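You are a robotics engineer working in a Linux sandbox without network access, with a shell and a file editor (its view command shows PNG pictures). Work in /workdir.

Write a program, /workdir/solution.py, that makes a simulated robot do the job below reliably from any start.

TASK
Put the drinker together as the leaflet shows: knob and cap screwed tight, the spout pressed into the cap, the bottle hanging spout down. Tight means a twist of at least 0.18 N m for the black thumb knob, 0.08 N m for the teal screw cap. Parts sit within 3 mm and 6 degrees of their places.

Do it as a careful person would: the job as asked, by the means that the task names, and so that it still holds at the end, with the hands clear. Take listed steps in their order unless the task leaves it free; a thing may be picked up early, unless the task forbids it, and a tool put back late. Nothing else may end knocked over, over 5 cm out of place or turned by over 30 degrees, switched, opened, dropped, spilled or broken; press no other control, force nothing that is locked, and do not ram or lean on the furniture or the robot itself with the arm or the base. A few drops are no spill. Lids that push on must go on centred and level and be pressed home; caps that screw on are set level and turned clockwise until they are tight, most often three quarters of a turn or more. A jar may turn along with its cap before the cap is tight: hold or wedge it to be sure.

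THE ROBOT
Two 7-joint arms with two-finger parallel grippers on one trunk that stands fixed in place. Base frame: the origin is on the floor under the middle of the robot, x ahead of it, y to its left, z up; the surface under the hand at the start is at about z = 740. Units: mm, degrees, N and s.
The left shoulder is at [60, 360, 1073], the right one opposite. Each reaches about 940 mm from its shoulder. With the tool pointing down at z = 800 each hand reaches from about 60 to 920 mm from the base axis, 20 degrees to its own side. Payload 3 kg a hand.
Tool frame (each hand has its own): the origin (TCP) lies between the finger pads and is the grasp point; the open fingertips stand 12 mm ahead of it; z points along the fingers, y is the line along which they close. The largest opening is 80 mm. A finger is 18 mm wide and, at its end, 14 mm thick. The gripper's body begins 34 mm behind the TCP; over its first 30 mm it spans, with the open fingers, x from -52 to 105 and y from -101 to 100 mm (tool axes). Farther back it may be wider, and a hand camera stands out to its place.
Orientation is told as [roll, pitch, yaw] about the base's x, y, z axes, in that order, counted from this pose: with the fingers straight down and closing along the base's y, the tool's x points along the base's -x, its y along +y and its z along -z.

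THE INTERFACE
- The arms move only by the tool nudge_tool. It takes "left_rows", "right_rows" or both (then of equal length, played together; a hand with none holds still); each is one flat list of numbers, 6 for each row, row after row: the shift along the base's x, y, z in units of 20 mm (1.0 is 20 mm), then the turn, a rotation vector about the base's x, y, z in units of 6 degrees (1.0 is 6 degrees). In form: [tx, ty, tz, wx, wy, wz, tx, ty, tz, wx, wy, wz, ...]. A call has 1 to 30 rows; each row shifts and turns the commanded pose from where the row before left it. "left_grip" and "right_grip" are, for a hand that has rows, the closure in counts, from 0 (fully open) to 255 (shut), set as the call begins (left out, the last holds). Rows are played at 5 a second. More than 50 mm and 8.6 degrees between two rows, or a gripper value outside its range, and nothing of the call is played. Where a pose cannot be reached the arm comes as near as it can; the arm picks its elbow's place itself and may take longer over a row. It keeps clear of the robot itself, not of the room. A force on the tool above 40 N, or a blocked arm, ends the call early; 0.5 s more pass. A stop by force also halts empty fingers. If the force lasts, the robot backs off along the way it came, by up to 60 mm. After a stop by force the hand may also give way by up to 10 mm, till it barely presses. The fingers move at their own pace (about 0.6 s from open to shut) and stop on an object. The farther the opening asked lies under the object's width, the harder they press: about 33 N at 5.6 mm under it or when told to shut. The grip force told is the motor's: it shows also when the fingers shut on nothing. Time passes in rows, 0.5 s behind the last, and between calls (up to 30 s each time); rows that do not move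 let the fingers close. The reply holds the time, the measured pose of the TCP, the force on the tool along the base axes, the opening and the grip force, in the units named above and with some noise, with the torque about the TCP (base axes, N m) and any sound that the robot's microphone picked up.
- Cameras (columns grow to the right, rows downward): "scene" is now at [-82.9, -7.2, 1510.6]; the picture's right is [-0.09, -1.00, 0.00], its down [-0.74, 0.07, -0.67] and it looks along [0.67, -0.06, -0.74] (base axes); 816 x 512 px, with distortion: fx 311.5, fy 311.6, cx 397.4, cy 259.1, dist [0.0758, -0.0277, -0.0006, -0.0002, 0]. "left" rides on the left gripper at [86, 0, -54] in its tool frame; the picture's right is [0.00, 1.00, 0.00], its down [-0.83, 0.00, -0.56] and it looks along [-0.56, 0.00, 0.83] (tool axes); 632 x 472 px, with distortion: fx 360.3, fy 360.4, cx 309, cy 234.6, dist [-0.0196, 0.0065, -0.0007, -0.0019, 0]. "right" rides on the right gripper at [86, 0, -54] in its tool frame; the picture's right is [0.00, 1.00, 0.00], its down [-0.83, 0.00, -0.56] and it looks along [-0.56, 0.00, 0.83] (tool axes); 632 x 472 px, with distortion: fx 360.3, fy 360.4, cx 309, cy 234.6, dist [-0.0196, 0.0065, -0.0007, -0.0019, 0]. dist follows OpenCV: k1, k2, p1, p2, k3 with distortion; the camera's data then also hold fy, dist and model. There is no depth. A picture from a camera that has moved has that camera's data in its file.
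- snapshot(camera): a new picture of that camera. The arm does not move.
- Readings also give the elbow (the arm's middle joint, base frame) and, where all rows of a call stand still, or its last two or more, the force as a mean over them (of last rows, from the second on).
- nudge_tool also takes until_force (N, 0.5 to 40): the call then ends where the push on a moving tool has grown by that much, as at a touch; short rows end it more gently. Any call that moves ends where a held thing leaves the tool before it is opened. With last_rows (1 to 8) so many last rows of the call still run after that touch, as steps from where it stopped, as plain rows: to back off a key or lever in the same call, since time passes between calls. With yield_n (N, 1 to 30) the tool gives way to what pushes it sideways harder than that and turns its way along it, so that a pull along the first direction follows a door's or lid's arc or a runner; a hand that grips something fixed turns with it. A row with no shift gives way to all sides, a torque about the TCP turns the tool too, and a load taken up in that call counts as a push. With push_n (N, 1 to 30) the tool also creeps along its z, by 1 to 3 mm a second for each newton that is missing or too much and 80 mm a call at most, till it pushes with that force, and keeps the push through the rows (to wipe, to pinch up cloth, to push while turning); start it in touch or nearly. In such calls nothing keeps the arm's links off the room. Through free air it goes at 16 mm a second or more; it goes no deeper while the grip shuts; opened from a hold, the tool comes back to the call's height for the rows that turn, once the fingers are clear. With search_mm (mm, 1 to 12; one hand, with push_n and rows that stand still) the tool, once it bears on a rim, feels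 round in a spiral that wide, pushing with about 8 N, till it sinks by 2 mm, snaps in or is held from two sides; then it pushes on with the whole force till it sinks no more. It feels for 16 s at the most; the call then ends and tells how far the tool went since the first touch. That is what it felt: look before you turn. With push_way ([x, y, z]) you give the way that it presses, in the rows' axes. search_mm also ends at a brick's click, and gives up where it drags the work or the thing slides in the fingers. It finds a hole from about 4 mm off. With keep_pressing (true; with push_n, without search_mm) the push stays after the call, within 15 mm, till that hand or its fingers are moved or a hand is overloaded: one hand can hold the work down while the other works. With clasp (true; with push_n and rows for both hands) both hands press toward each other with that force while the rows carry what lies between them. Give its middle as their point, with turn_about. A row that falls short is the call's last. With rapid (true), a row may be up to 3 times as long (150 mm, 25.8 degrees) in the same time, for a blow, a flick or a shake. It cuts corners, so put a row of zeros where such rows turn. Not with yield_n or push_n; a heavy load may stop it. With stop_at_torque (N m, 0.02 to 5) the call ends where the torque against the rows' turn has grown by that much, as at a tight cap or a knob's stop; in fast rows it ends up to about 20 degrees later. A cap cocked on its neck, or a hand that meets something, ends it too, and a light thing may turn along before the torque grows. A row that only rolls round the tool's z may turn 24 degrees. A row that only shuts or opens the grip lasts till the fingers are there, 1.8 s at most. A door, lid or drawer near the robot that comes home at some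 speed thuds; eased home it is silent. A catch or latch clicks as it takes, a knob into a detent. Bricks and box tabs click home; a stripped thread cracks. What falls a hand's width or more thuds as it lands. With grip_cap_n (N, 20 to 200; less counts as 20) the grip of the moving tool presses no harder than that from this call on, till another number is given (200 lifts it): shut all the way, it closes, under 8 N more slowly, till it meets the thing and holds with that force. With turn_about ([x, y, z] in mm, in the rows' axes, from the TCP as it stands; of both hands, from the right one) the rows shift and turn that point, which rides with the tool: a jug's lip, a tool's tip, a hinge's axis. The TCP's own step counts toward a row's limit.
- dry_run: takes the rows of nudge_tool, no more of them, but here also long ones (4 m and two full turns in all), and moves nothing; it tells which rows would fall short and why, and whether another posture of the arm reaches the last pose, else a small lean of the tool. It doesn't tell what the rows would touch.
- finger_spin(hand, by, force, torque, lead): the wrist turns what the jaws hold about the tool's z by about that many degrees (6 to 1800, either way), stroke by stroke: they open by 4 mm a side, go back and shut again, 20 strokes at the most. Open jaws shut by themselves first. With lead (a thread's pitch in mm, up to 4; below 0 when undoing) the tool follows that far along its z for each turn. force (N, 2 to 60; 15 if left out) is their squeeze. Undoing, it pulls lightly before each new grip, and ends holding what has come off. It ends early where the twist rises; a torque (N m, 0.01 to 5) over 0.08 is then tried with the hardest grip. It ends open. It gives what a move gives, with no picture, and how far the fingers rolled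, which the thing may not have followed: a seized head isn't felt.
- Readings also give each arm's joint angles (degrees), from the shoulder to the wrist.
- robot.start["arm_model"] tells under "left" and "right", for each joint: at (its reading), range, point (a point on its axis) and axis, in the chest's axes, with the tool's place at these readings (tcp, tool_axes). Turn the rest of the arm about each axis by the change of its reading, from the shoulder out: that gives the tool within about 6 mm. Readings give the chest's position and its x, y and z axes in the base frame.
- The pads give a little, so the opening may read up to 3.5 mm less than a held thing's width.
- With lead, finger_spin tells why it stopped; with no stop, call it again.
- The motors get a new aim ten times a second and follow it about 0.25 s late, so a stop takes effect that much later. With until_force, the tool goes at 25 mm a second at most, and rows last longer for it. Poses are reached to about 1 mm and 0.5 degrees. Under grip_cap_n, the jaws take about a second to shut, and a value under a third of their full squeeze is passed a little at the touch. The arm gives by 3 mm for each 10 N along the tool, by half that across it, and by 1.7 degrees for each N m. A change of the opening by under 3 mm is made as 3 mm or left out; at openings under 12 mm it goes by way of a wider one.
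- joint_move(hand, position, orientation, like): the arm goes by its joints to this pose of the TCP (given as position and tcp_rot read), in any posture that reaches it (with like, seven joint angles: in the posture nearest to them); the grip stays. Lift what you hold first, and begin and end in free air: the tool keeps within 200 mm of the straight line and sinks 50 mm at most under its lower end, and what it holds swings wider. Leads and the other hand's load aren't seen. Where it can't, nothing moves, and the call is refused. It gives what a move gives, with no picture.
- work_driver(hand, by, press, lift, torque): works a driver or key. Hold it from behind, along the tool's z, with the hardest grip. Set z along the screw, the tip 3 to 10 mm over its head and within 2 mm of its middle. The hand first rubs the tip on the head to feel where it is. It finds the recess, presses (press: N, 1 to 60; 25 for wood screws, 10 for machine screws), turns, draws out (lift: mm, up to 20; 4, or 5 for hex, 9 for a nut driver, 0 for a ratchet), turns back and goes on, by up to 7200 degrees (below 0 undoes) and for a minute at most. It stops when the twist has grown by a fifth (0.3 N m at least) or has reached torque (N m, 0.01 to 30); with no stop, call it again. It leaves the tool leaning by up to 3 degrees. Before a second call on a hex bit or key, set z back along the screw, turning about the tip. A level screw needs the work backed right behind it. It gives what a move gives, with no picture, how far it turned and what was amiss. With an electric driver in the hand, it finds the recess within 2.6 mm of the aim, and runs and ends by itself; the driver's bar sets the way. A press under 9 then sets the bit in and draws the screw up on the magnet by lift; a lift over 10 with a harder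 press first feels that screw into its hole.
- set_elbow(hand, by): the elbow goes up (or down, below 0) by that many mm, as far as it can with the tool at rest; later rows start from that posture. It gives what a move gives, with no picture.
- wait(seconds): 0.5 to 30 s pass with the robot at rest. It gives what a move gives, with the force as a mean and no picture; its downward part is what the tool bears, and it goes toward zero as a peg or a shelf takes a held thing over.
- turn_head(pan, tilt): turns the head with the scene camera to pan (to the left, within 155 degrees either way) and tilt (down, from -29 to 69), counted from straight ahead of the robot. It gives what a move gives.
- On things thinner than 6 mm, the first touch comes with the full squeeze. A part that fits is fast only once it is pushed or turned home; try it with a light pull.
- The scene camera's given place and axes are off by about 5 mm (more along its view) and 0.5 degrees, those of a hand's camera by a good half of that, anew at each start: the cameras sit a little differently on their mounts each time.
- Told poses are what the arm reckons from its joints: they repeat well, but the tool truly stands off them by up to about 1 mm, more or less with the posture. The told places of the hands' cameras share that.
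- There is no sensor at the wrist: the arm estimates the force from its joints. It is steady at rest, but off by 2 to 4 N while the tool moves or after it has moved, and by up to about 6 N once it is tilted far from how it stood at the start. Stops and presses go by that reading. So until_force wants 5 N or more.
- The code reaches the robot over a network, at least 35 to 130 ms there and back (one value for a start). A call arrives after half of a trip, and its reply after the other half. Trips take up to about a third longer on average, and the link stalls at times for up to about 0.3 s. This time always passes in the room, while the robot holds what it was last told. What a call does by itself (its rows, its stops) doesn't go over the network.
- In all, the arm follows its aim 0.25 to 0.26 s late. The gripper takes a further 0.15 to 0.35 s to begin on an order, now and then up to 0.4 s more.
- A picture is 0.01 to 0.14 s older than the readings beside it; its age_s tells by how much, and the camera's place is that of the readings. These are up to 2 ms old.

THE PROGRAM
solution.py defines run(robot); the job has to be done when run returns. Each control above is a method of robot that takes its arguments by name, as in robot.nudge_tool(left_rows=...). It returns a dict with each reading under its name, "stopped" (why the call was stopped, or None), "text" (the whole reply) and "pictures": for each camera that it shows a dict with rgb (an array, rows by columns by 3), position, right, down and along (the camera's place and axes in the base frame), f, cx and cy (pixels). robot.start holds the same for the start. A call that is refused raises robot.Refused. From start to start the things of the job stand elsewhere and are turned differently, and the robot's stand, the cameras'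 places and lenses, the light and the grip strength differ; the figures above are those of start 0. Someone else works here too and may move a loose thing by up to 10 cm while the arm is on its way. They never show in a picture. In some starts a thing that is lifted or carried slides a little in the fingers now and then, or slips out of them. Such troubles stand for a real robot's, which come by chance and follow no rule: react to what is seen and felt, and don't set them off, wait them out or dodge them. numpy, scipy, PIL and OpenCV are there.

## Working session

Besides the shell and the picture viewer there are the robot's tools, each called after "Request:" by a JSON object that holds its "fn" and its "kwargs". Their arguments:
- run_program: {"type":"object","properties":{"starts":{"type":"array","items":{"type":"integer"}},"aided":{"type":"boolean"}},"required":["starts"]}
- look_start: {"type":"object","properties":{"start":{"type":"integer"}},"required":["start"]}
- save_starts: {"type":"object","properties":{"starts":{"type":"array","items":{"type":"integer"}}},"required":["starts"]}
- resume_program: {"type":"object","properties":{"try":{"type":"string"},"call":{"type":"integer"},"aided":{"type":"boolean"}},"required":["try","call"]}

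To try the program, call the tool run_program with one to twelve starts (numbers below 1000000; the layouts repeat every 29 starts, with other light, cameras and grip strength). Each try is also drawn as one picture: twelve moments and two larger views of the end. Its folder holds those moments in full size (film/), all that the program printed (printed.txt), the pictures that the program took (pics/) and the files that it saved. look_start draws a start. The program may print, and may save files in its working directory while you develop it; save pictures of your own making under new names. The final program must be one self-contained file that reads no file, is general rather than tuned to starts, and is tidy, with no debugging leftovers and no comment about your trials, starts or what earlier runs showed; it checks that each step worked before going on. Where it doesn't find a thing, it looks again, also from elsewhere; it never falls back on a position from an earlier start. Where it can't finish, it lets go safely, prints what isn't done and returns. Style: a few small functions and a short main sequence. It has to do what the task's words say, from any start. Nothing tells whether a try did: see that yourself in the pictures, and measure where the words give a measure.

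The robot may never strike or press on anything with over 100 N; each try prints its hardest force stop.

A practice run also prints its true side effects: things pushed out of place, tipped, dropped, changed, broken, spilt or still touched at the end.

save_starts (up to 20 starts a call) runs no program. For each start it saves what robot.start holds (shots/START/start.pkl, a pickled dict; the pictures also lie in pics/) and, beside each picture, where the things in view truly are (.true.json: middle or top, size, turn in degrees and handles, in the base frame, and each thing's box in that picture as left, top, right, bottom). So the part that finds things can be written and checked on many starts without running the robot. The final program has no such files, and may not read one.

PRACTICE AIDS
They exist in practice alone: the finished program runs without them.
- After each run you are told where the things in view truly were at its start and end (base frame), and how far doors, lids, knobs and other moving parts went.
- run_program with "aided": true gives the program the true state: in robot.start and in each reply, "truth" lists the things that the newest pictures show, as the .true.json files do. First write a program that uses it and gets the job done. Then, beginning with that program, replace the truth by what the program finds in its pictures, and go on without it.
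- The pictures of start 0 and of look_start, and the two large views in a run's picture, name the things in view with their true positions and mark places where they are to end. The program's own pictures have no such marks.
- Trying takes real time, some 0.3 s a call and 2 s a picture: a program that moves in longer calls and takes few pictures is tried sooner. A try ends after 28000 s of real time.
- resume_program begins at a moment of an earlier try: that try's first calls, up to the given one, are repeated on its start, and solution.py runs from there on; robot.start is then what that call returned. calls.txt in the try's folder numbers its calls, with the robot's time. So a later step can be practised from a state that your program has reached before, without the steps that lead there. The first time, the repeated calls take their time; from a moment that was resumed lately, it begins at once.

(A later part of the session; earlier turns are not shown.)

Request:
{"fn": "run_program", "kwargs": {"starts": [507,543,572,601,630,659,688,717,746,775], "aided": true}}

```text
start 507: the program ran to its end; ended at 966 s after 429 calls; force stops 0; side effects: none; picture: runs/042_start507/film.png
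truly, at the start (base frame, mm): steel drip dish middle [534.0, 261.0, 764.0], turned 4.0 degrees; square wooden sleeve middle [582.0, 351.0, 785.0], turned -73.0 degrees; ring bracket middle [535.0, 148.0, 766.0], turned -170.0 degrees; drinker bottle middle [677.0, -199.0, 807.0], turned 165.0 degrees; black thumb knob middle [669.0, 329.0, 765.0], turned -121.0 degrees; teal screw cap middle [701.0, 121.0, 769.0], turned 60.0 degrees; steel spout middle [767.0, -80.0, 765.0], turned -86.0 degrees; drinker stand middle [623.0, 10.0, 814.0], turned -90.0 degrees; drinker kit board middle [623.0, 10.0, 759.0], turned -90.0 degrees
truly, at the end (base frame, mm): steel drip dish middle [607.0, 10.0, 778.0], turned -147.0 degrees; square wooden sleeve middle [661.0, 10.0, 799.0], turned 179.0 degrees; ring bracket middle [628.0, 10.0, 843.0], turned -91.0 degrees; drinker bottle middle [607.0, 11.0, 889.0], turned 130.0 degrees; black thumb knob middle [661.0, 10.0, 867.0], turned 169.0 degrees
Trouble: the fingers met something on their way to the dish
The drinker is put together.
real 1016s cpu 121s

start 543: the program ran to its end; ended at 235 s after 122 calls; force stops 0; side effects: none; picture: runs/042_start543/film.png
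truly, at the start (base frame, mm): steel drip dish middle [726.0, 96.0, 764.0], turned 94.0 degrees; square wooden sleeve middle [644.0, 191.0, 785.0], turned 71.0 degrees; ring bracket middle [562.0, 237.0, 773.0], turned -174.0 degrees; drinker bottle middle [702.0, -198.0, 807.0], turned -94.0 degrees; black thumb knob middle [817.0, 272.0, 748.0], turned 109.0 degrees; teal screw cap middle [508.0, -196.0, 769.0], turned 120.0 degrees; steel spout middle [621.0, -201.0, 765.0], turned 73.0 degrees; drinker stand middle [623.0, 10.0, 814.0], turned -90.0 degrees; drinker kit board middle [623.0, 10.0, 759.0], turned -90.0 degrees; drinker leaflet middle [910.0, -41.0, 873.0], turned -93.0 degrees
truly, at the end (base frame, mm): steel drip dish middle [726.0, 96.0, 764.0], turned 94.0 degrees; square wooden sleeve middle [644.0, 191.0, 785.0], turned 71.0 degrees; ring bracket middle [562.0, 237.0, 773.0], turned -174.0 degrees; drinker bottle middle [702.0, -198.0, 807.0], turned -94.0 degrees; black thumb knob middle [573.0, -150.0, 765.0], turned 160.0 degrees; teal screw cap middle [508.0, -196.0, 769.0], turned 120.0 degrees; steel spout middle [622.0, -201.0, 765.0], turned -15.0 degrees; drinker stand middle [623.0, 10.0, 814.0], turned -90.0 degrees; drinker kit board middle [623.0, 10.0, 759.0], turned -90.0 degrees; drinker leaflet middle [910.0, -41.0, 873.0], turned -93.0 degrees
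wrong way up
real 345s cpu 53s

start 572: the program ran to its end; ended at 268 s after 139 calls; force stops 0; side effects: none; picture: runs/042_start572/film.png
truly, at the start (base frame, mm): steel drip dish middle [726.0, 96.0, 764.0], turned 94.0 degrees; square wooden sleeve middle [644.0, 191.0, 785.0], turned 71.0 degrees; ring bracket middle [562.0, 237.0, 773.0], turned -174.0 degrees; drinker bottle middle [702.0, -198.0, 807.0], turned -94.0 degrees; black thumb knob middle [817.0, 272.0, 748.0], turned 109.0 degrees; teal screw cap middle [508.0, -196.0, 769.0], turned 120.0 degrees; steel spout middle [621.0, -201.0, 765.0], turned 73.0 degrees; drinker stand middle [623.0, 10.0, 814.0], turned -90.0 degrees; drinker kit board middle [623.0, 10.0, 759.0], turned -90.0 degrees; drinker leaflet middle [910.0, -41.0, 873.0], turned -93.0 degrees
truly, at the end (base frame, mm): steel drip dish middle [726.0, 96.0, 764.0], turned 94.0 degrees; square wooden sleeve middle [644.0, 191.0, 785.0], turned 71.0 degrees; ring bracket middle [562.0, 237.0, 773.0], turned -174.0 degrees; drinker bottle middle [702.0, -198.0, 807.0], turned -94.0 degrees; black thumb knob middle [573.0, -150.0, 765.0], turned -18.0 degrees; teal screw cap middle [508.0, -196.0, 769.0], turned 120.0 degrees; steel spout middle [622.0, -201.0, 765.0], turned -15.0 degrees; drinker stand middle [623.0, 10.0, 814.0], turned -90.0 degrees; drinker kit board middle [623.0, 10.0, 759.0], turned -90.0 degrees; drinker leaflet middle [910.0, -41.0, 873.0], turned -93.0 degrees
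Trouble: the knob is no longer where it was
real 341s cpu 54s

start 601: the program ran to its end; ended at 223 s after 117 calls; force stops 0; side effects: none; picture: runs/042_start601/film.png
truly, at the start (base frame, mm): steel drip dish middle [726.0, 96.0, 764.0], turned 94.0 degrees; square wooden sleeve middle [644.0, 191.0, 785.0], turned 71.0 degrees; ring bracket middle [562.0, 237.0, 773.0], turned -174.0 degrees; drinker bottle middle [702.0, -198.0, 807.0], turned -94.0 degrees; black thumb knob middle [817.0, 272.0, 748.0], turned 109.0 degrees; teal screw cap middle [508.0, -196.0, 769.0], turned 120.0 degrees; steel spout middle [621.0, -200.0, 765.0], turned 73.0 degrees; drinker stand middle [623.0, 10.0, 814.0], turned -90.0 degrees; drinker kit board middle [623.0, 10.0, 759.0], turned -90.0 degrees; drinker leaflet middle [910.0, -40.0, 873.0], turned -93.0 degrees
truly, at the end (base frame, mm): steel drip dish middle [726.0, 96.0, 764.0], turned 94.0 degrees; square wooden sleeve middle [644.0, 191.0, 785.0], turned 71.0 degrees; ring bracket middle [562.0, 237.0, 773.0], turned -174.0 degrees; drinker bottle middle [702.0, -198.0, 807.0], turned -94.0 degrees; black thumb knob middle [573.0, -150.0, 765.0], turned 160.0 degrees; teal screw cap middle [508.0, -196.0, 769.0], turned 120.0 degrees; steel spout middle [622.0, -201.0, 765.0], turned -15.0 degrees; drinker stand middle [623.0, 10.0, 814.0], turned -90.0 degrees; drinker kit board middle [623.0, 10.0, 759.0], turned -90.0 degrees; drinker leaflet middle [910.0, -40.0, 873.0], turned -93.0 degrees
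real 308s cpu 49s

start 630: the program ran to its end; ended at 225 s after 120 calls; force stops 0; side effects: none; picture: runs/042_start630/film.png
truly, at the start (base frame, mm): steel drip dish middle [726.0, 96.0, 764.0], turned 94.0 degrees; square wooden sleeve middle [644.0, 191.0, 785.0], turned 71.0 degrees; ring bracket middle [562.0, 237.0, 773.0], turned -174.0 degrees; drinker bottle middle [702.0, -198.0, 807.0], turned -94.0 degrees; black thumb knob middle [817.0, 272.0, 748.0], turned 109.0 degrees; teal screw cap middle [508.0, -196.0, 769.0], turned 120.0 degrees; steel spout middle [621.0, -200.0, 765.0], turned 73.0 degrees; drinker stand middle [623.0, 10.0, 814.0], turned -90.0 degrees; drinker leaflet middle [910.0, -40.0, 873.0], turned -93.0 degrees; drinker kit board middle [623.0, 10.0, 759.0], turned -90.0 degrees
truly, at the end (base frame, mm): steel drip dish middle [726.0, 96.0, 764.0], turned 94.0 degrees; square wooden sleeve middle [644.0, 191.0, 785.0], turned 71.0 degrees; ring bracket middle [562.0, 237.0, 773.0], turned -174.0 degrees; drinker bottle middle [702.0, -198.0, 807.0], turned -94.0 degrees; black thumb knob middle [573.0, -149.0, 765.0], turned -169.0 degrees; teal screw cap middle [508.0, -196.0, 769.0], turned 120.0 degrees; steel spout middle [622.0, -201.0, 765.0], turned -15.0 degrees; drinker stand middle [623.0, 10.0, 814.0], turned -90.0 degrees; drinker kit board middle [623.0, 10.0, 759.0], turned -90.0 degrees; drinker leaflet middle [910.0, -40.0, 873.0], turned -93.0 degrees
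real 303s cpu 47s

start 659: the program ran to its end; ended at 220 s after 116 calls; force stops 0; side effects: none; picture: runs/042_start659/film.png
truly, at the start (base frame, mm): steel drip dish middle [726.0, 96.0, 764.0], turned 94.0 degrees; square wooden sleeve middle [644.0, 191.0, 785.0], turned 71.0 degrees; ring bracket middle [562.0, 237.0, 773.0], turned -174.0 degrees; drinker bottle middle [702.0, -198.0, 807.0], turned -94.0 degrees; black thumb knob middle [817.0, 272.0, 748.0], turned 109.0 degrees; teal screw cap middle [508.0, -196.0, 769.0], turned 120.0 degrees; steel spout middle [621.0, -200.0, 765.0], turned 73.0 degrees; drinker stand middle [623.0, 10.0, 814.0], turned -90.0 degrees; drinker kit board middle [623.0, 10.0, 759.0], turned -90.0 degrees; drinker leaflet middle [910.0, -40.0, 873.0], turned -93.0 degrees
truly, at the end (base frame, mm): steel drip dish middle [726.0, 96.0, 764.0], turned 94.0 degrees; square wooden sleeve middle [644.0, 191.0, 785.0], turned 71.0 degrees; ring bracket middle [562.0, 237.0, 773.0], turned -174.0 degrees; drinker bottle middle [702.0, -198.0, 807.0], turned -94.0 degrees; black thumb knob middle [573.0, -149.0, 765.0], turned 175.0 degrees; teal screw cap middle [508.0, -196.0, 769.0], turned 120.0 degrees; steel spout middle [622.0, -201.0, 765.0], turned -15.0 degrees; drinker stand middle [623.0, 10.0, 814.0], turned -90.0 degrees; drinker kit board middle [623.0, 10.0, 759.0], turned -90.0 degrees; drinker leaflet middle [910.0, -40.0, 873.0], turned -93.0 degrees
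real 318s cpu 48s

start 688: the program ran to its end; ended at 282 s after 149 calls; force stops 0; side effects: none; picture: runs/042_start688/film.png
truly, at the start (base frame, mm): steel drip dish middle [726.0, 96.0, 764.0], turned 94.0 degrees; square wooden sleeve middle [644.0, 191.0, 785.0], turned 71.0 degrees; ring bracket middle [562.0, 237.0, 773.0], turned -174.0 degrees; drinker bottle middle [702.0, -198.0, 807.0], turned -94.0 degrees; black thumb knob middle [817.0, 272.0, 748.0], turned 109.0 degrees; teal screw cap middle [508.0, -196.0, 769.0], turned 120.0 degrees; steel spout middle [621.0, -200.0, 765.0], turned 73.0 degrees; drinker stand middle [623.0, 10.0, 814.0], turned -90.0 degrees; drinker kit board middle [623.0, 10.0, 759.0], turned -90.0 degrees; drinker leaflet middle [910.0, -40.0, 873.0], turned -93.0 degrees
truly, at the end (base frame, mm): steel drip dish middle [726.0, 96.0, 764.0], turned 94.0 degrees; square wooden sleeve middle [644.0, 191.0, 785.0], turned 71.0 degrees; ring bracket middle [562.0, 237.0, 773.0], turned -174.0 degrees; drinker bottle middle [702.0, -198.0, 807.0], turned -94.0 degrees; black thumb knob middle [573.0, -150.0, 765.0], turned -103.0 degrees; teal screw cap middle [508.0, -196.0, 769.0], turned 120.0 degrees; steel spout middle [622.0, -201.0, 765.0], turned -15.0 degrees; drinker stand middle [623.0, 10.0, 814.0], turned -90.0 degrees; drinker kit board middle [623.0, 10.0, 759.0], turned -90.0 degrees; drinker leaflet middle [910.0, -40.0, 873.0], turned -93.0 degrees
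Trouble: the knob slipped out of the fingers
wrong way up
real 374s cpu 62s

start 717: the program ran to its end; ended at 233 s after 118 calls; force stops 0; side effects: none; picture: runs/042_start717/film.png
truly, at the start (base frame, mm): steel drip dish middle [726.0, 96.0, 764.0], turned 94.0 degrees; square wooden sleeve middle [644.0, 191.0, 785.0], turned 71.0 degrees; ring bracket middle [562.0, 237.0, 773.0], turned -174.0 degrees; drinker bottle middle [702.0, -198.0, 807.0], turned -94.0 degrees; black thumb knob middle [817.0, 272.0, 748.0], turned 109.0 degrees; teal screw cap middle [508.0, -196.0, 769.0], turned 120.0 degrees; steel spout middle [621.0, -201.0, 765.0], turned 73.0 degrees; drinker stand middle [623.0, 10.0, 814.0], turned -90.0 degrees; drinker kit board middle [623.0, 10.0, 759.0], turned -90.0 degrees
truly, at the end (base frame, mm): steel drip dish middle [726.0, 96.0, 764.0], turned 94.0 degrees; square wooden sleeve middle [644.0, 191.0, 785.0], turned 71.0 degrees; ring bracket middle [562.0, 237.0, 773.0], turned -174.0 degrees; drinker bottle middle [702.0, -198.0, 807.0], turned -94.0 degrees; black thumb knob middle [573.0, -150.0, 765.0], turned 123.0 degrees; teal screw cap middle [508.0, -196.0, 769.0], turned 120.0 degrees; steel spout middle [622.0, -201.0, 765.0], turned -15.0 degrees; drinker stand middle [623.0, 10.0, 814.0], turned -90.0 degrees; drinker kit board middle [623.0, 10.0, 759.0], turned -90.0 degrees; drinker leaflet middle [910.0, -41.0, 873.0], turned -93.0 degrees
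real 339s cpu 51s

start 746: the program ran to its end; ended at 236 s after 120 calls; force stops 0; side effects: none; picture: runs/042_start746/film.png
truly, at the start (base frame, mm): steel drip dish middle [726.0, 96.0, 764.0], turned 94.0 degrees; square wooden sleeve middle [644.0, 191.0, 785.0], turned 71.0 degrees; ring bracket middle [562.0, 237.0, 773.0], turned -174.0 degrees; drinker bottle middle [702.0, -198.0, 807.0], turned -94.0 degrees; black thumb knob middle [817.0, 272.0, 748.0], turned 109.0 degrees; teal screw cap middle [508.0, -196.0, 769.0], turned 120.0 degrees; steel spout middle [621.0, -200.0, 765.0], turned 73.0 degrees; drinker stand middle [623.0, 10.0, 814.0], turned -90.0 degrees; drinker kit board middle [623.0, 10.0, 759.0], turned -90.0 degrees
truly, at the end (base frame, mm): steel drip dish middle [726.0, 96.0, 764.0], turned 94.0 degrees; square wooden sleeve middle [644.0, 191.0, 785.0], turned 71.0 degrees; ring bracket middle [562.0, 237.0, 773.0], turned -174.0 degrees; drinker bottle middle [702.0, -198.0, 807.0], turned -94.0 degrees; black thumb knob middle [573.0, -150.0, 765.0], turned 146.0 degrees; teal screw cap middle [508.0, -196.0, 769.0], turned 120.0 degrees; steel spout middle [622.0, -201.0, 765.0], turned -15.0 degrees; drinker stand middle [623.0, 10.0, 814.0], turned -90.0 degrees; drinker kit board middle [623.0, 10.0, 759.0], turned -90.0 degrees; drinker leaflet middle [910.0, -40.0, 873.0], turned -93.0 degrees
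real 332s cpu 52s

start 775: the program ran to its end; ended at 224 s after 116 calls; force stops 0; side effects: none; picture: runs/042_start775/film.png
truly, at the start (base frame, mm): steel drip dish middle [726.0, 96.0, 764.0], turned 94.0 degrees; square wooden sleeve middle [644.0, 191.0, 785.0], turned 71.0 degrees; ring bracket middle [562.0, 237.0, 773.0], turned -174.0 degrees; drinker bottle middle [702.0, -198.0, 807.0], turned -94.0 degrees; black thumb knob middle [817.0, 272.0, 748.0], turned 109.0 degrees; teal screw cap middle [508.0, -196.0, 769.0], turned 120.0 degrees; steel spout middle [621.0, -200.0, 765.0], turned 73.0 degrees; drinker stand middle [623.0, 10.0, 814.0], turned -90.0 degrees; drinker kit board middle [623.0, 10.0, 759.0], turned -90.0 degrees
truly, at the end (base frame, mm): steel drip dish middle [726.0, 96.0, 764.0], turned 94.0 degrees; square wooden sleeve middle [644.0, 191.0, 785.0], turned 71.0 degrees; ring bracket middle [562.0, 237.0, 773.0], turned -174.0 degrees; drinker bottle middle [702.0, -198.0, 807.0], turned -94.0 degrees; black thumb knob middle [572.0, -150.0, 765.0], turned 160.0 degrees; teal screw cap middle [508.0, -196.0, 769.0], turned 120.0 degrees; steel spout middle [622.0, -201.0, 765.0], turned -15.0 degrees; drinker stand middle [623.0, 10.0, 814.0], turned -90.0 degrees; drinker kit board middle [623.0, 10.0, 759.0], turned -90.0 degrees; drinker leaflet middle [910.0, -40.0, 873.0], turned -93.0 degrees
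real 317s cpu 48s
```

```bash
cd /workdir && cp final_v3.py solution.py; : > exp_run.tmp; grep -n -E "TROUBLE|plan spout|judge spout|in hand spout" runs/038_start507/trace.txt | tail -30 | cut -c1-170
```

```text
grep: runs/038_start507/trace.txt: No such file or directory
```

```bash
cd /workdir && ls -ld --time-style=full-iso runs/03[7-9]* runs/04[0-1]* 2>&1 | cut -c30-; for d in runs/03[89]_* runs/04[01]_*; do [ -d $d ] && { echo "== $d: $(ls $d | paste -sd' ')"; tail -n 2 $d/calls.txt; head -c 300 $d/printed.txt; }; done 2>&1 | head -60; echo; ls -lt --time-style=full-iso p *.py | head -24 | cut -c30-; cat p/[1-6]*.py | cmp - final_v3.py && echo "p == v3"
```

```text
1]*': No such file or directory
 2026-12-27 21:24:20.477596821 +0000 runs/037_start543

1 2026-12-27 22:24:05.922118181 +0000 solution.py
9 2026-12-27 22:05:25.601486115 +0000 exp_run.py
2 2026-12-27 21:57:47.020661204 +0000 t63.py
4 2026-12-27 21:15:42.801620070 +0000 probe.py
1 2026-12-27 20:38:25.449720547 +0000 final_v3.py
5 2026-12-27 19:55:10.185837097 +0000 t62.py
9 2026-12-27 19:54:39.929838456 +0000 t61.py
6 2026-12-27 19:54:10.225839790 +0000 t60.py
2 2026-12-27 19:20:51.813929536 +0000 ends.py
7 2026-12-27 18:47:42.625237179 +0000 final_v2.py
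8 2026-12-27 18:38:03.329714068 +0000 mock.py
3 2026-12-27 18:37:32.822046254 +0000 t59.py
2 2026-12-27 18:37:05.222047493 +0000 t58.py
8 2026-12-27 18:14:48.119806447 +0000 final_v1.py
5 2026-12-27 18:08:59.238123209 +0000 t57.py
0 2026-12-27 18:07:55.046126092 +0000 t56.py
0 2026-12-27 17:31:57.229774557 +0000 t55.py
1 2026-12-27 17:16:34.142862753 +0000 t54.py
0 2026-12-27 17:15:37.509423277 +0000 t53.py
0 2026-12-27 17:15:37.502266995 +0000 t52.py
9 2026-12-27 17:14:47.230996247 +0000 t51.py
4 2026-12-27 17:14:47.226269253 +0000 fb.py
3 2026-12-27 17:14:25.030270250 +0000 t50.py
2 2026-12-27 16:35:47.294374337 +0000 t48.py
p == v3
```

```bash
cd /workdir && grep -n -E "TROUBLE|plan spout|judge spout|in hand spout" runs/042_start507/trace.txt | tail -24 | cut -c1-170; grep -B8 -A3 -m1 TROUBLE runs/042_start507/trace.txt | sed -E 's/ M \[[^]]*\]//; s/ +/ /g' | cut -c1-200
```

```text
58: @67 judge spout n1 v2 score 0.49 err [ 1.3 -0.4  0.3] tilt 90/90 at [765. -80. 765.] 0.5s
95: @107 judge spout n1 v2 score 0.48 err [ 0.4 -0.3  0.2] tilt 89/90 at [765. -80. 765.] 0.1s
105: @115 judge spout n1 v2 score 0.48 err [ 0.1 -0.2  1.4] tilt 91/90 at [765. -80. 765.] 0.2s
141: @155 judge spout n1 v2 score 0.51 err [ 0.5 -0.   0.8] tilt 89/90 at [765. -80. 765.] 0.1s
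176: @195 judge spout n1 v2 score 0.49 err [ 0.4 -0.2  0.7] tilt 90/90 at [765. -80. 765.] 0.1s
229: @257 judge spout n1 v2 score 0.49 err [ 0.8 -0.2  0.2] tilt 89/90 at [765. -80. 765.] 0.1s
238: @270 judge spout n1 v2 score 0.49 err [ 0.4 -0.5  0.7] tilt 89/90 at [765. -80. 765.] 0.1s
298: @333 judge spout n1 v2 score 0.58 err [-0.4 -0.8  0.8] tilt 90/90 at [765. -80. 765.] 0.5s
301: @339 judge spout n11 v2 score 0.65 err [ 0.3 -0.9  0.6] tilt 89/90 at [765. -80. 765.] 1.1s
302: plan spout None 0.1s
303: plan spout right cost 14.9 w41.2 at [ 0.  -6.5 20.6] dir [0. 1. 0.] 2.9s
307: @344 judge spout n1 v1 score 0.51 err [ 0.3 -0.7  0.6] tilt 89/90 at [765. -80. 765.] 0.2s
312: @350 judge spout n0 v1 score 0.22 err [ 0.4 -0.6 -1.1] tilt 89/86 at [765. -80. 797.] 0.9s
313: in hand spout: origin [-0.2 20.7  6.2] change [-0.3  0.1 -0.5] turn [ 0. -0. -0.]
323: @363 judge spout n1 v2 score 0.56 err [-0.6  0.2  0.5] tilt 87/90 at [ 530. -152.  766.] 0.6s
326: @369 judge spout n11 v2 score 0.66 err [ 0.  -0.2 -0.1] tilt 88/90 at [ 530. -152.  766.] 1.1s
327: plan spout right cost 14.9 w6 at [-6.5  0.  28.5] dir [1. 0. 0.] 0.1s
331: @374 judge spout n1 v1 score 0.63 err [-0.2 -0.3 -0.2] tilt 88/90 at [ 530. -152.  766.] 0.3s
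336: @380 judge spout n0 v1 score 0.35 err [-0.3 -0.2  0.3] tilt 88/90 at [ 530. -152.  795.] 0.9s
337: in hand spout: origin [28.5  0.   6.6] change [0.1 0.  0.1] turn [-0. -0.  0.]
348: @392 judge spout n0 v1 score 0.34 err [ 0.4 -0.4  1. ] tilt 91/93 at [ 579. -196. 1019.] 0.7s
349: in hand spout: origin [28.5 -0.   6.6] change [ 0. -0.  0.] turn [-0. -0.  0.]
352: @395 judge spout n0 v1 score 0.34 err [ 0.1 -0.1  0.8] tilt 93/95 at [ 580. -190. 1017.] 0.8s
353: in hand spout: origin [28.7 -0.   6.6] change [ 0.1 -0.   0. ] turn [-0.  0.  0.]
 @51 judge dish n5 v2 score 0.34 err [ 1.4 -1.1 0.1] tilt 0/0 at [534. 261. 764.] 1.0s
 plan dish left cost 7.4 w39 at [ 0.5 0. 18.5] dir [-0.2 0. -1. ] 19.8s
 #52 116s nudge l [551.1 288.9 907.8] [ 0.2 4.9 -119.9] F [-0.4 -1. 0.3] op 49.5 {'left_grip': 98} 
 #53 120s joint l [535.3 259.8 891.9] [ 0. 9.1 -14.9] F [ 0. 0. -0.5] op 49.5 
 #54 121s joint l [535.9 259.8 805.2] [ 0. 9.2 -15. ] F [ 0.8 -2.5 -0.5] op 49.5 
 @56 judge dish n1 v1 score 0.34 err [ 0.8 -0.2 0.2] tilt 0/0 at [534. 261. 764.] 1.0s
 #57 123s joint l [535.6 260.8 798.1] [ 0.2 8.6 -15. ] F [ 1. -1.4 -0.8] op 49.5 
 #58 125s nudge l [535.5 260.8 781.7] [ 0.3 8.6 -14.9] F [-0.3 -2.5 0.8] op 49.5 {'until_force': 8} stopped in row 6 (left hand): touch
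!! TROUBLE the fingers met something on their way to the dish
 #59 126s nudge l [535.5 260.8 781.7] [ 0.3 8.6 -14.9] F [-0.4 -2.3 0.5] op 59.7 {'left_grip': 65} 
 #60 127s nudge r [ 520. -395.1 1107.2] [0. 0. 0.] F [-0.2 -1.9 -0.1] op 80.0 {'right_grip': 0} 
 #61 129s nudge l [534.5 261.4 892.2] [ 0.1 8.7 -14.9] F [-0.3 -1.6 -0.6] op 59.7 
```

```bash
cd /workdir; ls; wc -l p/*; cat f.sh b.sh; cat p/1_geo.py p/2_kit.py
```

```text
__pycache__
b.sh
base.py
bench
cap.py
data.py
dev.py
devlib.py
devtail.py
ed.py
ends.py
exp_common.py
exp_run.py
exp_run.tmp
f.sh
fb.py
fbench
final_v1.py
final_v2.py
final_v3.py
label.py
lib.py
lst.py
m0.txt
m1.txt
mock.py
mont.py
p
pics
probe.py
r26.sh
replay.py
runs
shots
show.py
shw.py
solution.py
src
start0
t1.py
t10.py
t11.py
t12.py
t13.py
t14.py
t15.py
t16.py
t17.py
t18.py
t19.py
t2.py
t20.py
t21.py
t22.py
t23.py
t24.py
t25.py
t26.py
t27.py
t28.py
t29.py
t3.py
t30.py
t31.py
t32.py
t4.py
t40.py
t41.py
t42.py
t43.py
t44.py
t45.py
t46.py
t47.py
t48.py
t5.py
t50.py
t51.py
t52.py
t53.py
t54.py
t55.py
t56.py
t57.py
t58.py
t59.py
t6.py
t60.py
t61.py
t62.py
t63.py
t7.py
t8.py
t9.py
tb.sh
tr.sh
v
  204 p/1_geo.py
  109 p/2_kit.py
   53 p/3_chain.py
  382 p/4_see.py
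  354 p/5_robot.py
  463 p/6_job.py
 1565 total
#!/bin/bash
cd /workdir; cat p/[1-6]*.py > solution.py; python3 -m py_compile solution.py; awk 'length>120{print "long",NR}' solution.py
python3 - <<'P'
import re,ast
s=open('solution.py').read(); t=ast.parse(s); names=set()
for n in ast.walk(t):
    if isinstance(n,(ast.FunctionDef,ast.ClassDef)): names.add(n.name)
for n in t.body:
    if isinstance(n,ast.Assign):
        for x in ast.walk(n):
            if isinstance(x,ast.Name) and isinstance(x.ctx,ast.Store): names.add(x.id)
print('unused:',[n for n in names if len(re.findall(r'\b'+n+r'\b',s))<2], 'lines',s.count('\n'))
P
#!/bin/bash
# b.sh [run call]: dev build
cd /workdir
R=None; [ -n "$1" ] && R="('/workdir/runs/$1',$2)"
(cat p/[1-6]*.py exp_run.py; echo "_RESUME=$R"; cat devtail.py) > solution.py; python3 -m py_compile solution.py
"""Puts the drinker together: dish, sleeve, bracket, knob, cap, spout, and the bottle hung spout down.

The parts are found by their colours and measured by fitting their edges in the hand cameras' pictures.
Grasps are chosen against a model of everything on the table. Units: mm, degrees, N and N m.
"""
from collections import namedtuple
from functools import cached_property, lru_cache, partial

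import cv2
import numpy as np
from scipy.spatial.transform import Rotation


class Trouble(Exception):
    """A step did not work as planned."""


class Refusal(Trouble):
    """The robot would not do what it was told."""


# ---------------------------------------------------------------- poses (4 x 4)

def shift(x=0.0, y=0.0, z=0.0):
    pose = np.eye(4)
    pose[:3, 3] = x, y, z
    return pose


def turn(x=0.0, y=0.0, z=0.0):
    """A turn by the rotation vector (x, y, z)."""
    pose = np.eye(4)
    pose[:3, :3] = cv2.Rodrigues(np.radians([x, y, z], dtype=float))[0]
    return pose


def twists(sixes):
    """Poses from rows of a shift and a rotation vector."""
    poses = np.tile(SAME, (len(sixes), 1, 1))
    poses[:, :3, :3], poses[:, :3, 3] = Rotation.from_rotvec(sixes[:, 3:], degrees=True).as_matrix(), sixes[:, :3]
    return poses


def frame(origin, axes):
    pose = shift(*origin)
    pose[:3, :3] = Rotation.from_matrix(np.transpose(axes)).as_matrix()
    return pose


def carry(pose, points):
    return points @ pose[..., :3, :3].swapaxes(-1, -2) + pose[..., None, :3, 3]


def rotvec(pose):
    return Rotation.from_matrix(pose[..., :3, :3]).as_rotvec(degrees=True)


def roll_pitch_yaw(pose):
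    yaw = np.degrees(np.arctan2(pose[1, 0], pose[0, 0]))
    rest = turn(z=-yaw) @ pose
    return [*np.degrees(np.arctan2([-rest[1, 2], -rest[2, 0]], [rest[1, 1], rest[0, 0]])).tolist(), float(yaw)]


def angle(a, b):
    return np.degrees(np.arccos(np.clip(np.sum(a * b, -1), -1, 1)))


def norm(v):
    return np.sqrt(np.einsum("...i,...i", v, v))


def unit(v):
    return v / norm(v)[..., None]


def yaws(step):
    return np.array([turn(z=yaw) for yaw in range(0, 360, step)])


inv = np.linalg.inv
UP = np.array([0.0, 0.0, 1.0])
SAME, DOWN = np.eye(4), turn(y=180)


# ---------------------------------------------------------------- shapes

class Box:
    def __init__(self, z0, z1, hx, hy, x=0.0, y=0.0):
        self.mid, self.half = np.array([x, y, (z0 + z1) / 2]), np.array([hx, hy, (z1 - z0) / 2])
        self.hull = self.mid + self.half * [[x, y, z] for z in (-1, 1) for y in (-1, 1) for x in (-1, 1)]

    def distance(self, p):
        q = np.abs(p - self.mid) - self.half
        return norm(np.maximum(q, 0)) + np.minimum(np.maximum(np.maximum(q[..., 0], q[..., 1]), q[..., 2]), 0)

    def edges(self, step):
        """Yields the points and the tangents of each edge."""
        for k, tangent in enumerate(np.eye(3)):
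            n = max(2, int(2 * self.half[k] / step))
            for corner in self.hull[self.hull[:, k] < self.mid[k]]:
                along = 2 * self.half[k] * (np.arange(n) + 0.5) / n
                yield corner + along[:, None] * tangent, np.tile(tangent, (n, 1))

    def outline(self, step, eye):
        return []


class Round:
    """A cylinder along z."""

    def __init__(self, z0, z1, radius, x=0.0, y=0.0):
        self.z0, self.z1, self.radius, self.foot = z0, z1, radius, np.array([x, y, 0.0])
        self.hull = np.vstack([self.at(z, np.arange(16) * np.pi / 8) for z in (z0, z1)])

    def at(self, z, a):
        return self.foot + np.stack(np.broadcast_arrays(self.radius * np.cos(a), self.radius * np.sin(a), z), -1)

    def distance(self, p):
        side = norm(p[..., :2] - self.foot[:2]) - self.radius
        end = np.maximum(self.z0 - p[..., 2], p[..., 2] - self.z1)
        return np.sqrt(np.maximum(side, 0) ** 2 + np.maximum(end, 0) ** 2) + np.minimum(np.maximum(side, end), 0)

    def edges(self, step):
        a = np.linspace(0, 2 * np.pi, max(8, int(2 * np.pi * self.radius / step)), endpoint=False)
        for z in (self.z0, self.z1):
            yield self.at(z, a), np.stack([-np.sin(a), np.cos(a), 0 * a], -1)

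    def outline(self, step, eye):
        """Yields the two lines along which an eye sees the mantle end."""
        n = max(2, int((self.z1 - self.z0) / step))
        z = self.z0 + (self.z1 - self.z0) * (np.arange(n) + 0.5) / n
        x, y, _ = eye - self.foot
        for side in (-1, 1) if np.hypot(x, y) > self.radius else ():
            yield self.at(z, np.arctan2(y, x) + side * np.arccos(self.radius / np.hypot(x, y))), np.tile(UP, (n, 1))


class Shape:
    """Solids, given by their paint, less holes. Edges are sampled `step` mm apart."""

    def __init__(self, step, holes=(), **paints):
        self.step, self.holes, self.paints = step, list(holes), paints
        self.solids = sum(paints.values(), [])
        self.hull = np.vstack([solid.hull for solid in self.solids])
        self.mid = (self.hull.min(0) + self.hull.max(0)) / 2
        self.size = norm(self.hull - self.mid).max()
        self.probes = np.vstack([self.hull] + [points for solid in self.solids
                                               for points, _ in solid.edges(3 * step + 2)])

    def distance(self, p, solids=None):
        d = np.min([solid.distance(p) for solid in solids or self.solids], 0)
        return np.max([d] + [-hole.distance(p) for hole in self.holes], 0)

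    def middle(self, pose):
        return carry(pose, self.mid[None])[..., 0, :]

    @cached_property
    def creases(self):
        edges = [edge for piece in self.solids + self.holes for edge in piece.edges(self.step)]
        points, tangents = (np.vstack(column) for column in zip(*edges))
        u = np.where(np.abs(tangents[:, 2:]) > 0.5, [1.0, 0, 0], UP)
        a = (np.arange(16)[:, None, None] + 0.5) * np.pi / 8
        solid = (self.distance(points + 0.3 * (np.cos(a) * u + np.sin(a) * np.cross(tangents, u))) < 0).sum(0)
        return points[solid % 8 != 0], tangents[solid % 8 != 0]

    @cached_property
    def skin(self):
        """Points all over the surface, and the number of each one's paint."""
        step = 0.7 * self.step
        ranges = [np.arange(low + step / 2, high, step) for low, high in zip(self.hull.min(0), self.hull.max(0))]
        grid = np.stack(np.meshgrid(*ranges), -1).reshape(-1, 3)
        points = grid[np.abs(self.distance(grid) + 0.4 * step) < 0.6 * step]
        return points, np.argmin([self.distance(points, solids) for solids in self.paints.values()], 0)

    def hides(self, points, eye):
        """Which points lie behind the shape, as seen from the eye."""
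        way = norm(eye - points)
        ray = (eye - points) / way[:, None]
        middle = np.sum((self.mid - points) * ray, 1)
        t, end = np.maximum(middle - self.size, 0.4), np.minimum(middle + self.size, way - 35)
        hit = np.zeros(len(points), bool)
        todo = np.flatnonzero(norm(points + middle[:, None] * ray - self.mid) < self.size)
        for n in range(40):
            todo = todo[~hit[todo] & (t[todo] < end[todo])]
            if not len(todo):
                break
            d = self.distance(points[todo] + t[todo, None] * ray[todo])
            hit[todo] = d < -0.08
            t[todo] += np.maximum(d, 0.4 + 0.1 * n)
        return hit

    def seen_edges(self, eye):
        lines = [line for solid in self.solids for line in solid.outline(self.step, eye)]
        points, tangents = (np.vstack(column) for column in zip(self.creases, *lines))
        seen = ~self.hides(points, eye)
        return points[seen], tangents[seen]

    def gap(self, poses, other, place, far=30.0):
        """The distance, up to `far`, from this shape at each of its poses to another shape."""
        local, gap = inv(place) @ poses, np.full(len(poses), far)
        near = self.distance(other.middle(inv(local))) < other.size + far
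        if near.any():
            gap[near] = np.minimum(other.distance(carry(local[near], self.probes)).min(1),
                                   self.distance(carry(inv(local[near]), other.probes)).min(1))
        return np.minimum(gap, far)


# ---------------------------------------------------------------- the kit (a part's origin is the middle of its foot)

TABLE_HEIGHT, BOARD_THICKNESS, BOARD_SIZE = 740, 17, np.array([300, 780])
POST_X, RING_X = 38, -16
BASE_TOP, SLEEVE_TOP, BRACKET_TOP, THREAD_START = 14, 70, 102, 107.3
SHOULDER, CAP_ON_NECK, CAP_STARTED, CAP_TIGHT, SPOUT_PRESSED = 80, 93, 91, 86.4, 102.3
STUD_PITCH, NECK_PITCH = 1, 3

FLOOR = Shape(100, green=[Box(-BOARD_THICKNESS, 0, *BOARD_SIZE / 2)], pine=[Box(-200, -BOARD_THICKNESS, 900, 900)])
FIXTURES = Shape(2, pine=[Box(0, 10, 6, 24, x=68.3), Box(0, 10, 6, 24, x=-68.3), Box(0, 10, 24, 6, y=58.3),
                          Box(0, 10, 24, 6, y=-58.3), Round(0, 15, 6, 49.5, 150), Round(0, 20, 6, 37, 260),
                          Box(0, 22, 4, 22, -37.5, 260), Round(0, 8, 12, 0, -245)])
LEAFLET = Shape(5, white=[Box(0, 300, 40, 220, x=40)])
LEAFLET_LEAN = 27
STAND = Shape(2.5, [Round(13.2, 15.8, 20.6, RING_X)],
              steel=[Box(0.9, 12.5, 61.3, 51.3), Round(12.5, 15.8, 23.5, RING_X), Box(12.5, 97.9, 7, 7, POST_X),
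                     Round(97.9, 112.8, 3, POST_X)])
BOARD = Shape(6, green=[Box(-BOARD_THICKNESS, -0.8, *BOARD_SIZE / 2 - 0.3)])
BOTTLE = [Round(0.5, 78, 20.8), Round(78, 85.3, 15.2), Round(85.3, 99.7, 11)]


def cap(z):
    return [Round(z, z + 14.9, 15), Round(z + 14.9, z + 23.7, 9.9)]


def spout(z):
    return dict(red=[Round(z, z + 7.8, 5.6), Round(z + 7.8, z + 17.8, 8.35)], steel=[Round(z + 17.8, z + 41.2, 2.9)])


Grasp = namedtuple("Grasp", "pose width cost")
Part = namedtuple("Part", "shape twins rests grasps")


def grasps(width, spots, cost=0, best=0, ways=(SAME,), ahead=3):
    """Pinches at the spots (x, z), from every side round the closing axis; `best` degrees from above is best."""
    return [Grasp(shift(x, 0, z) @ way @ turn(y=tilt) @ DOWN @ shift(z=-ahead), width,
                  cost + 2 * n + 0.1 * abs(abs(tilt) - best))
            for n, (x, z) in enumerate(spots) for way in ways for tilt in (-9, 9, *range(-165, 181, 15))]


def rests(*tilts):
    """Ways to lie, the usual one first: turned about y by each tilt, and in every direction unless upright."""
    return [yaw @ turn(y=tilt) for tilt in tilts for yaw in (yaws(15) if tilt % 180 else [SAME])]


def capped(z):
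    """The bottle with its cap at this height."""
    return Part(Shape(1.5, [Round(z + 14, z + 24, 6.6)], blue=BOTTLE, teal=cap(z)), ROUND, rests(0, 90),
                grasps(30, [(0, z + 11)]) + grasps(42, [(0, 30), (0, 60)], 3, best=180))


ROUND, SQUARE = yaws(15), yaws(90)
PARTS = {
    "bracket": Part(Shape(2, [Box(0, 32, 7.4, 7.4), Round(22, 32, 16.4, -54)],
                          wood=[Box(0, 22, 12, 12), Box(22, 32, 24, 13, -10), Round(22, 32, 25.9, -54)]),
                    np.array([SAME]),
                    [yaw @ lie for yaw in yaws(15) for lie in (
                        turn(y=-18), SAME, turn(y=-30), turn(y=-15) @ turn(x=20), turn(y=-15) @ turn(x=-20), DOWN,
                        turn(y=12) @ turn(x=90), turn(y=12) @ turn(x=-90))],
                    grasps(28, [(0, 28), (-8, 28), (-17, 28)], ways=shift(y=1.2) @ yaws(180))
                    + grasps(24, [(0, 9)], 8, ways=yaws(180))
                    + grasps(52, [(-54, 28)], 8, ways=[turn(z=yaw) for yaw in (0, 30, 150, 180, 210, 330)])
                    + grasps(10, [(-54, 27)], 15, ways=[turn(z=yaw) @ shift(y=20) @ turn(x=-90) @ flip
                                                        for yaw in (0, 45, 90, 135, 180) for flip in yaws(180)])),
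    "sleeve": Part(Shape(1.5, [Box(0, 56, 7.4, 7.4)], wood=[Box(0, 56, 12, 12)]),
                   np.vstack([SQUARE, shift(z=56) @ DOWN @ SQUARE]),
                   [turn(z=yaw) for yaw in range(0, 90, 10)] + rests(90)[:12],
                   grasps(24, [(0, 47), (0, 52)]) + grasps(24, [(0, 47)], 3, ahead=6)),
    "bottle": Part(Shape(2, [Round(85, 100, 9.4)], blue=BOTTLE), ROUND, rests(0, 90),
                   grasps(42, [(0, 68), (0, 50)], 3) + grasps(22, [(0, 94)])),
    "dish": Part(Shape(1.5, [Round(1.5, 14, 18.1)], steel=[Round(0, 1.2, 16), Round(1.2, 14, 19.2)]), ROUND,
                 rests(0, 180), grasps(39, [(0, 15.5)]) + grasps(39, [(0, 2)], 3, best=180)),
    "knob": Part(Shape(1, [Round(0, 17, 3.5)], black=[Round(0, 4, 10), Round(4, 16.8, 13.1)]), ROUND, rests(0, 90, 180),
                 grasps(26, [(0, 12), (0, 15)]) + grasps(26, [(0, 5)], 3, best=180)
                 + grasps(26, [(0, 10)], 5, ahead=6)),
    "cap": Part(Shape(1, [Round(0, 13, 11.5), Round(14, 24, 6.6)], teal=cap(0)), ROUND, rests(0, 90, 180),
                grasps(30, [(0, 12), (0, 15)]) + grasps(30, [(0, 4)], 3, best=180)),
    "spout": Part(Shape(0.8, **spout(0)), ROUND, rests(90, 0),
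                  grasps(6, [(0, 28.5)], best=90, ahead=6.5) + grasps(16.5, [(0, 13)], 10, best=90, ahead=6.5)
                  + [Grasp(shift(z=20.6) @ turn(x=way) @ shift(z=-6.5), 41.2, 12) for way in (90, -90)]),
    "capped bottle": capped(CAP_STARTED),
    "shut bottle": capped(CAP_TIGHT),
    "whole bottle": Part(Shape(1.5, blue=BOTTLE, teal=cap(CAP_TIGHT), **spout(SPOUT_PRESSED)), ROUND, rests(90, 0),
                         grasps(42, [(0, 30), (0, 15), (0, 60)], best=180)),
}
SHAPES = dict(floor=FLOOR, fixtures=FIXTURES, stand=STAND, leaflet=LEAFLET,
              **{name: part.shape for name, part in PARTS.items()})


# ---------------------------------------------------------------- the hands (tool frame)

CAMERA = frame([86, 0, -54], [[0, 1, 0], [-0.8268, 0, -0.5625], [-0.5625, 0, 0.8268]])
PAD_EDGES = np.array([[[-8.5, 1.5, -5.4], [-8.6, 7.0, -5.5]], [[8.55, 9.4, -3.8], [8.4, 9.4, 9.2]],
                      [[7.5, 2.0, 10.7], [7.5, 8.5, 10.85]], [[-7.3, 8.0, -5.55], [6.2, 8.0, -5.55]]])
PAD_MIDDLE = np.array([1.0, 4.5, 0.0])


@lru_cache(maxsize=None)
def fingers(opening):
    return Shape(1.5, white=[Box(z0, z1, hx, (y1 - y0) / 2, y=side * (opening + y0 + y1) / 2) for side in (1, -1)
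                             for z0, z1, hx, y0, y1 in ((-6, 11.5, 9, 0, 14.5), (-20, -6, 10, 8, 22),
                                                        (-34, -20, 11, 12, 27))])


HAND = Shape(3, white=[Box(-60, -34, 22, 102), Box(-110, -60, 31, 102), Box(-82, -46, 14, 16, -40),
                       Box(-88, -47, 20, 16, 92), Box(-102, -68, 30, 14, 55), Round(-160, -110, 80),
                       Round(-250, -160, 55)])
```

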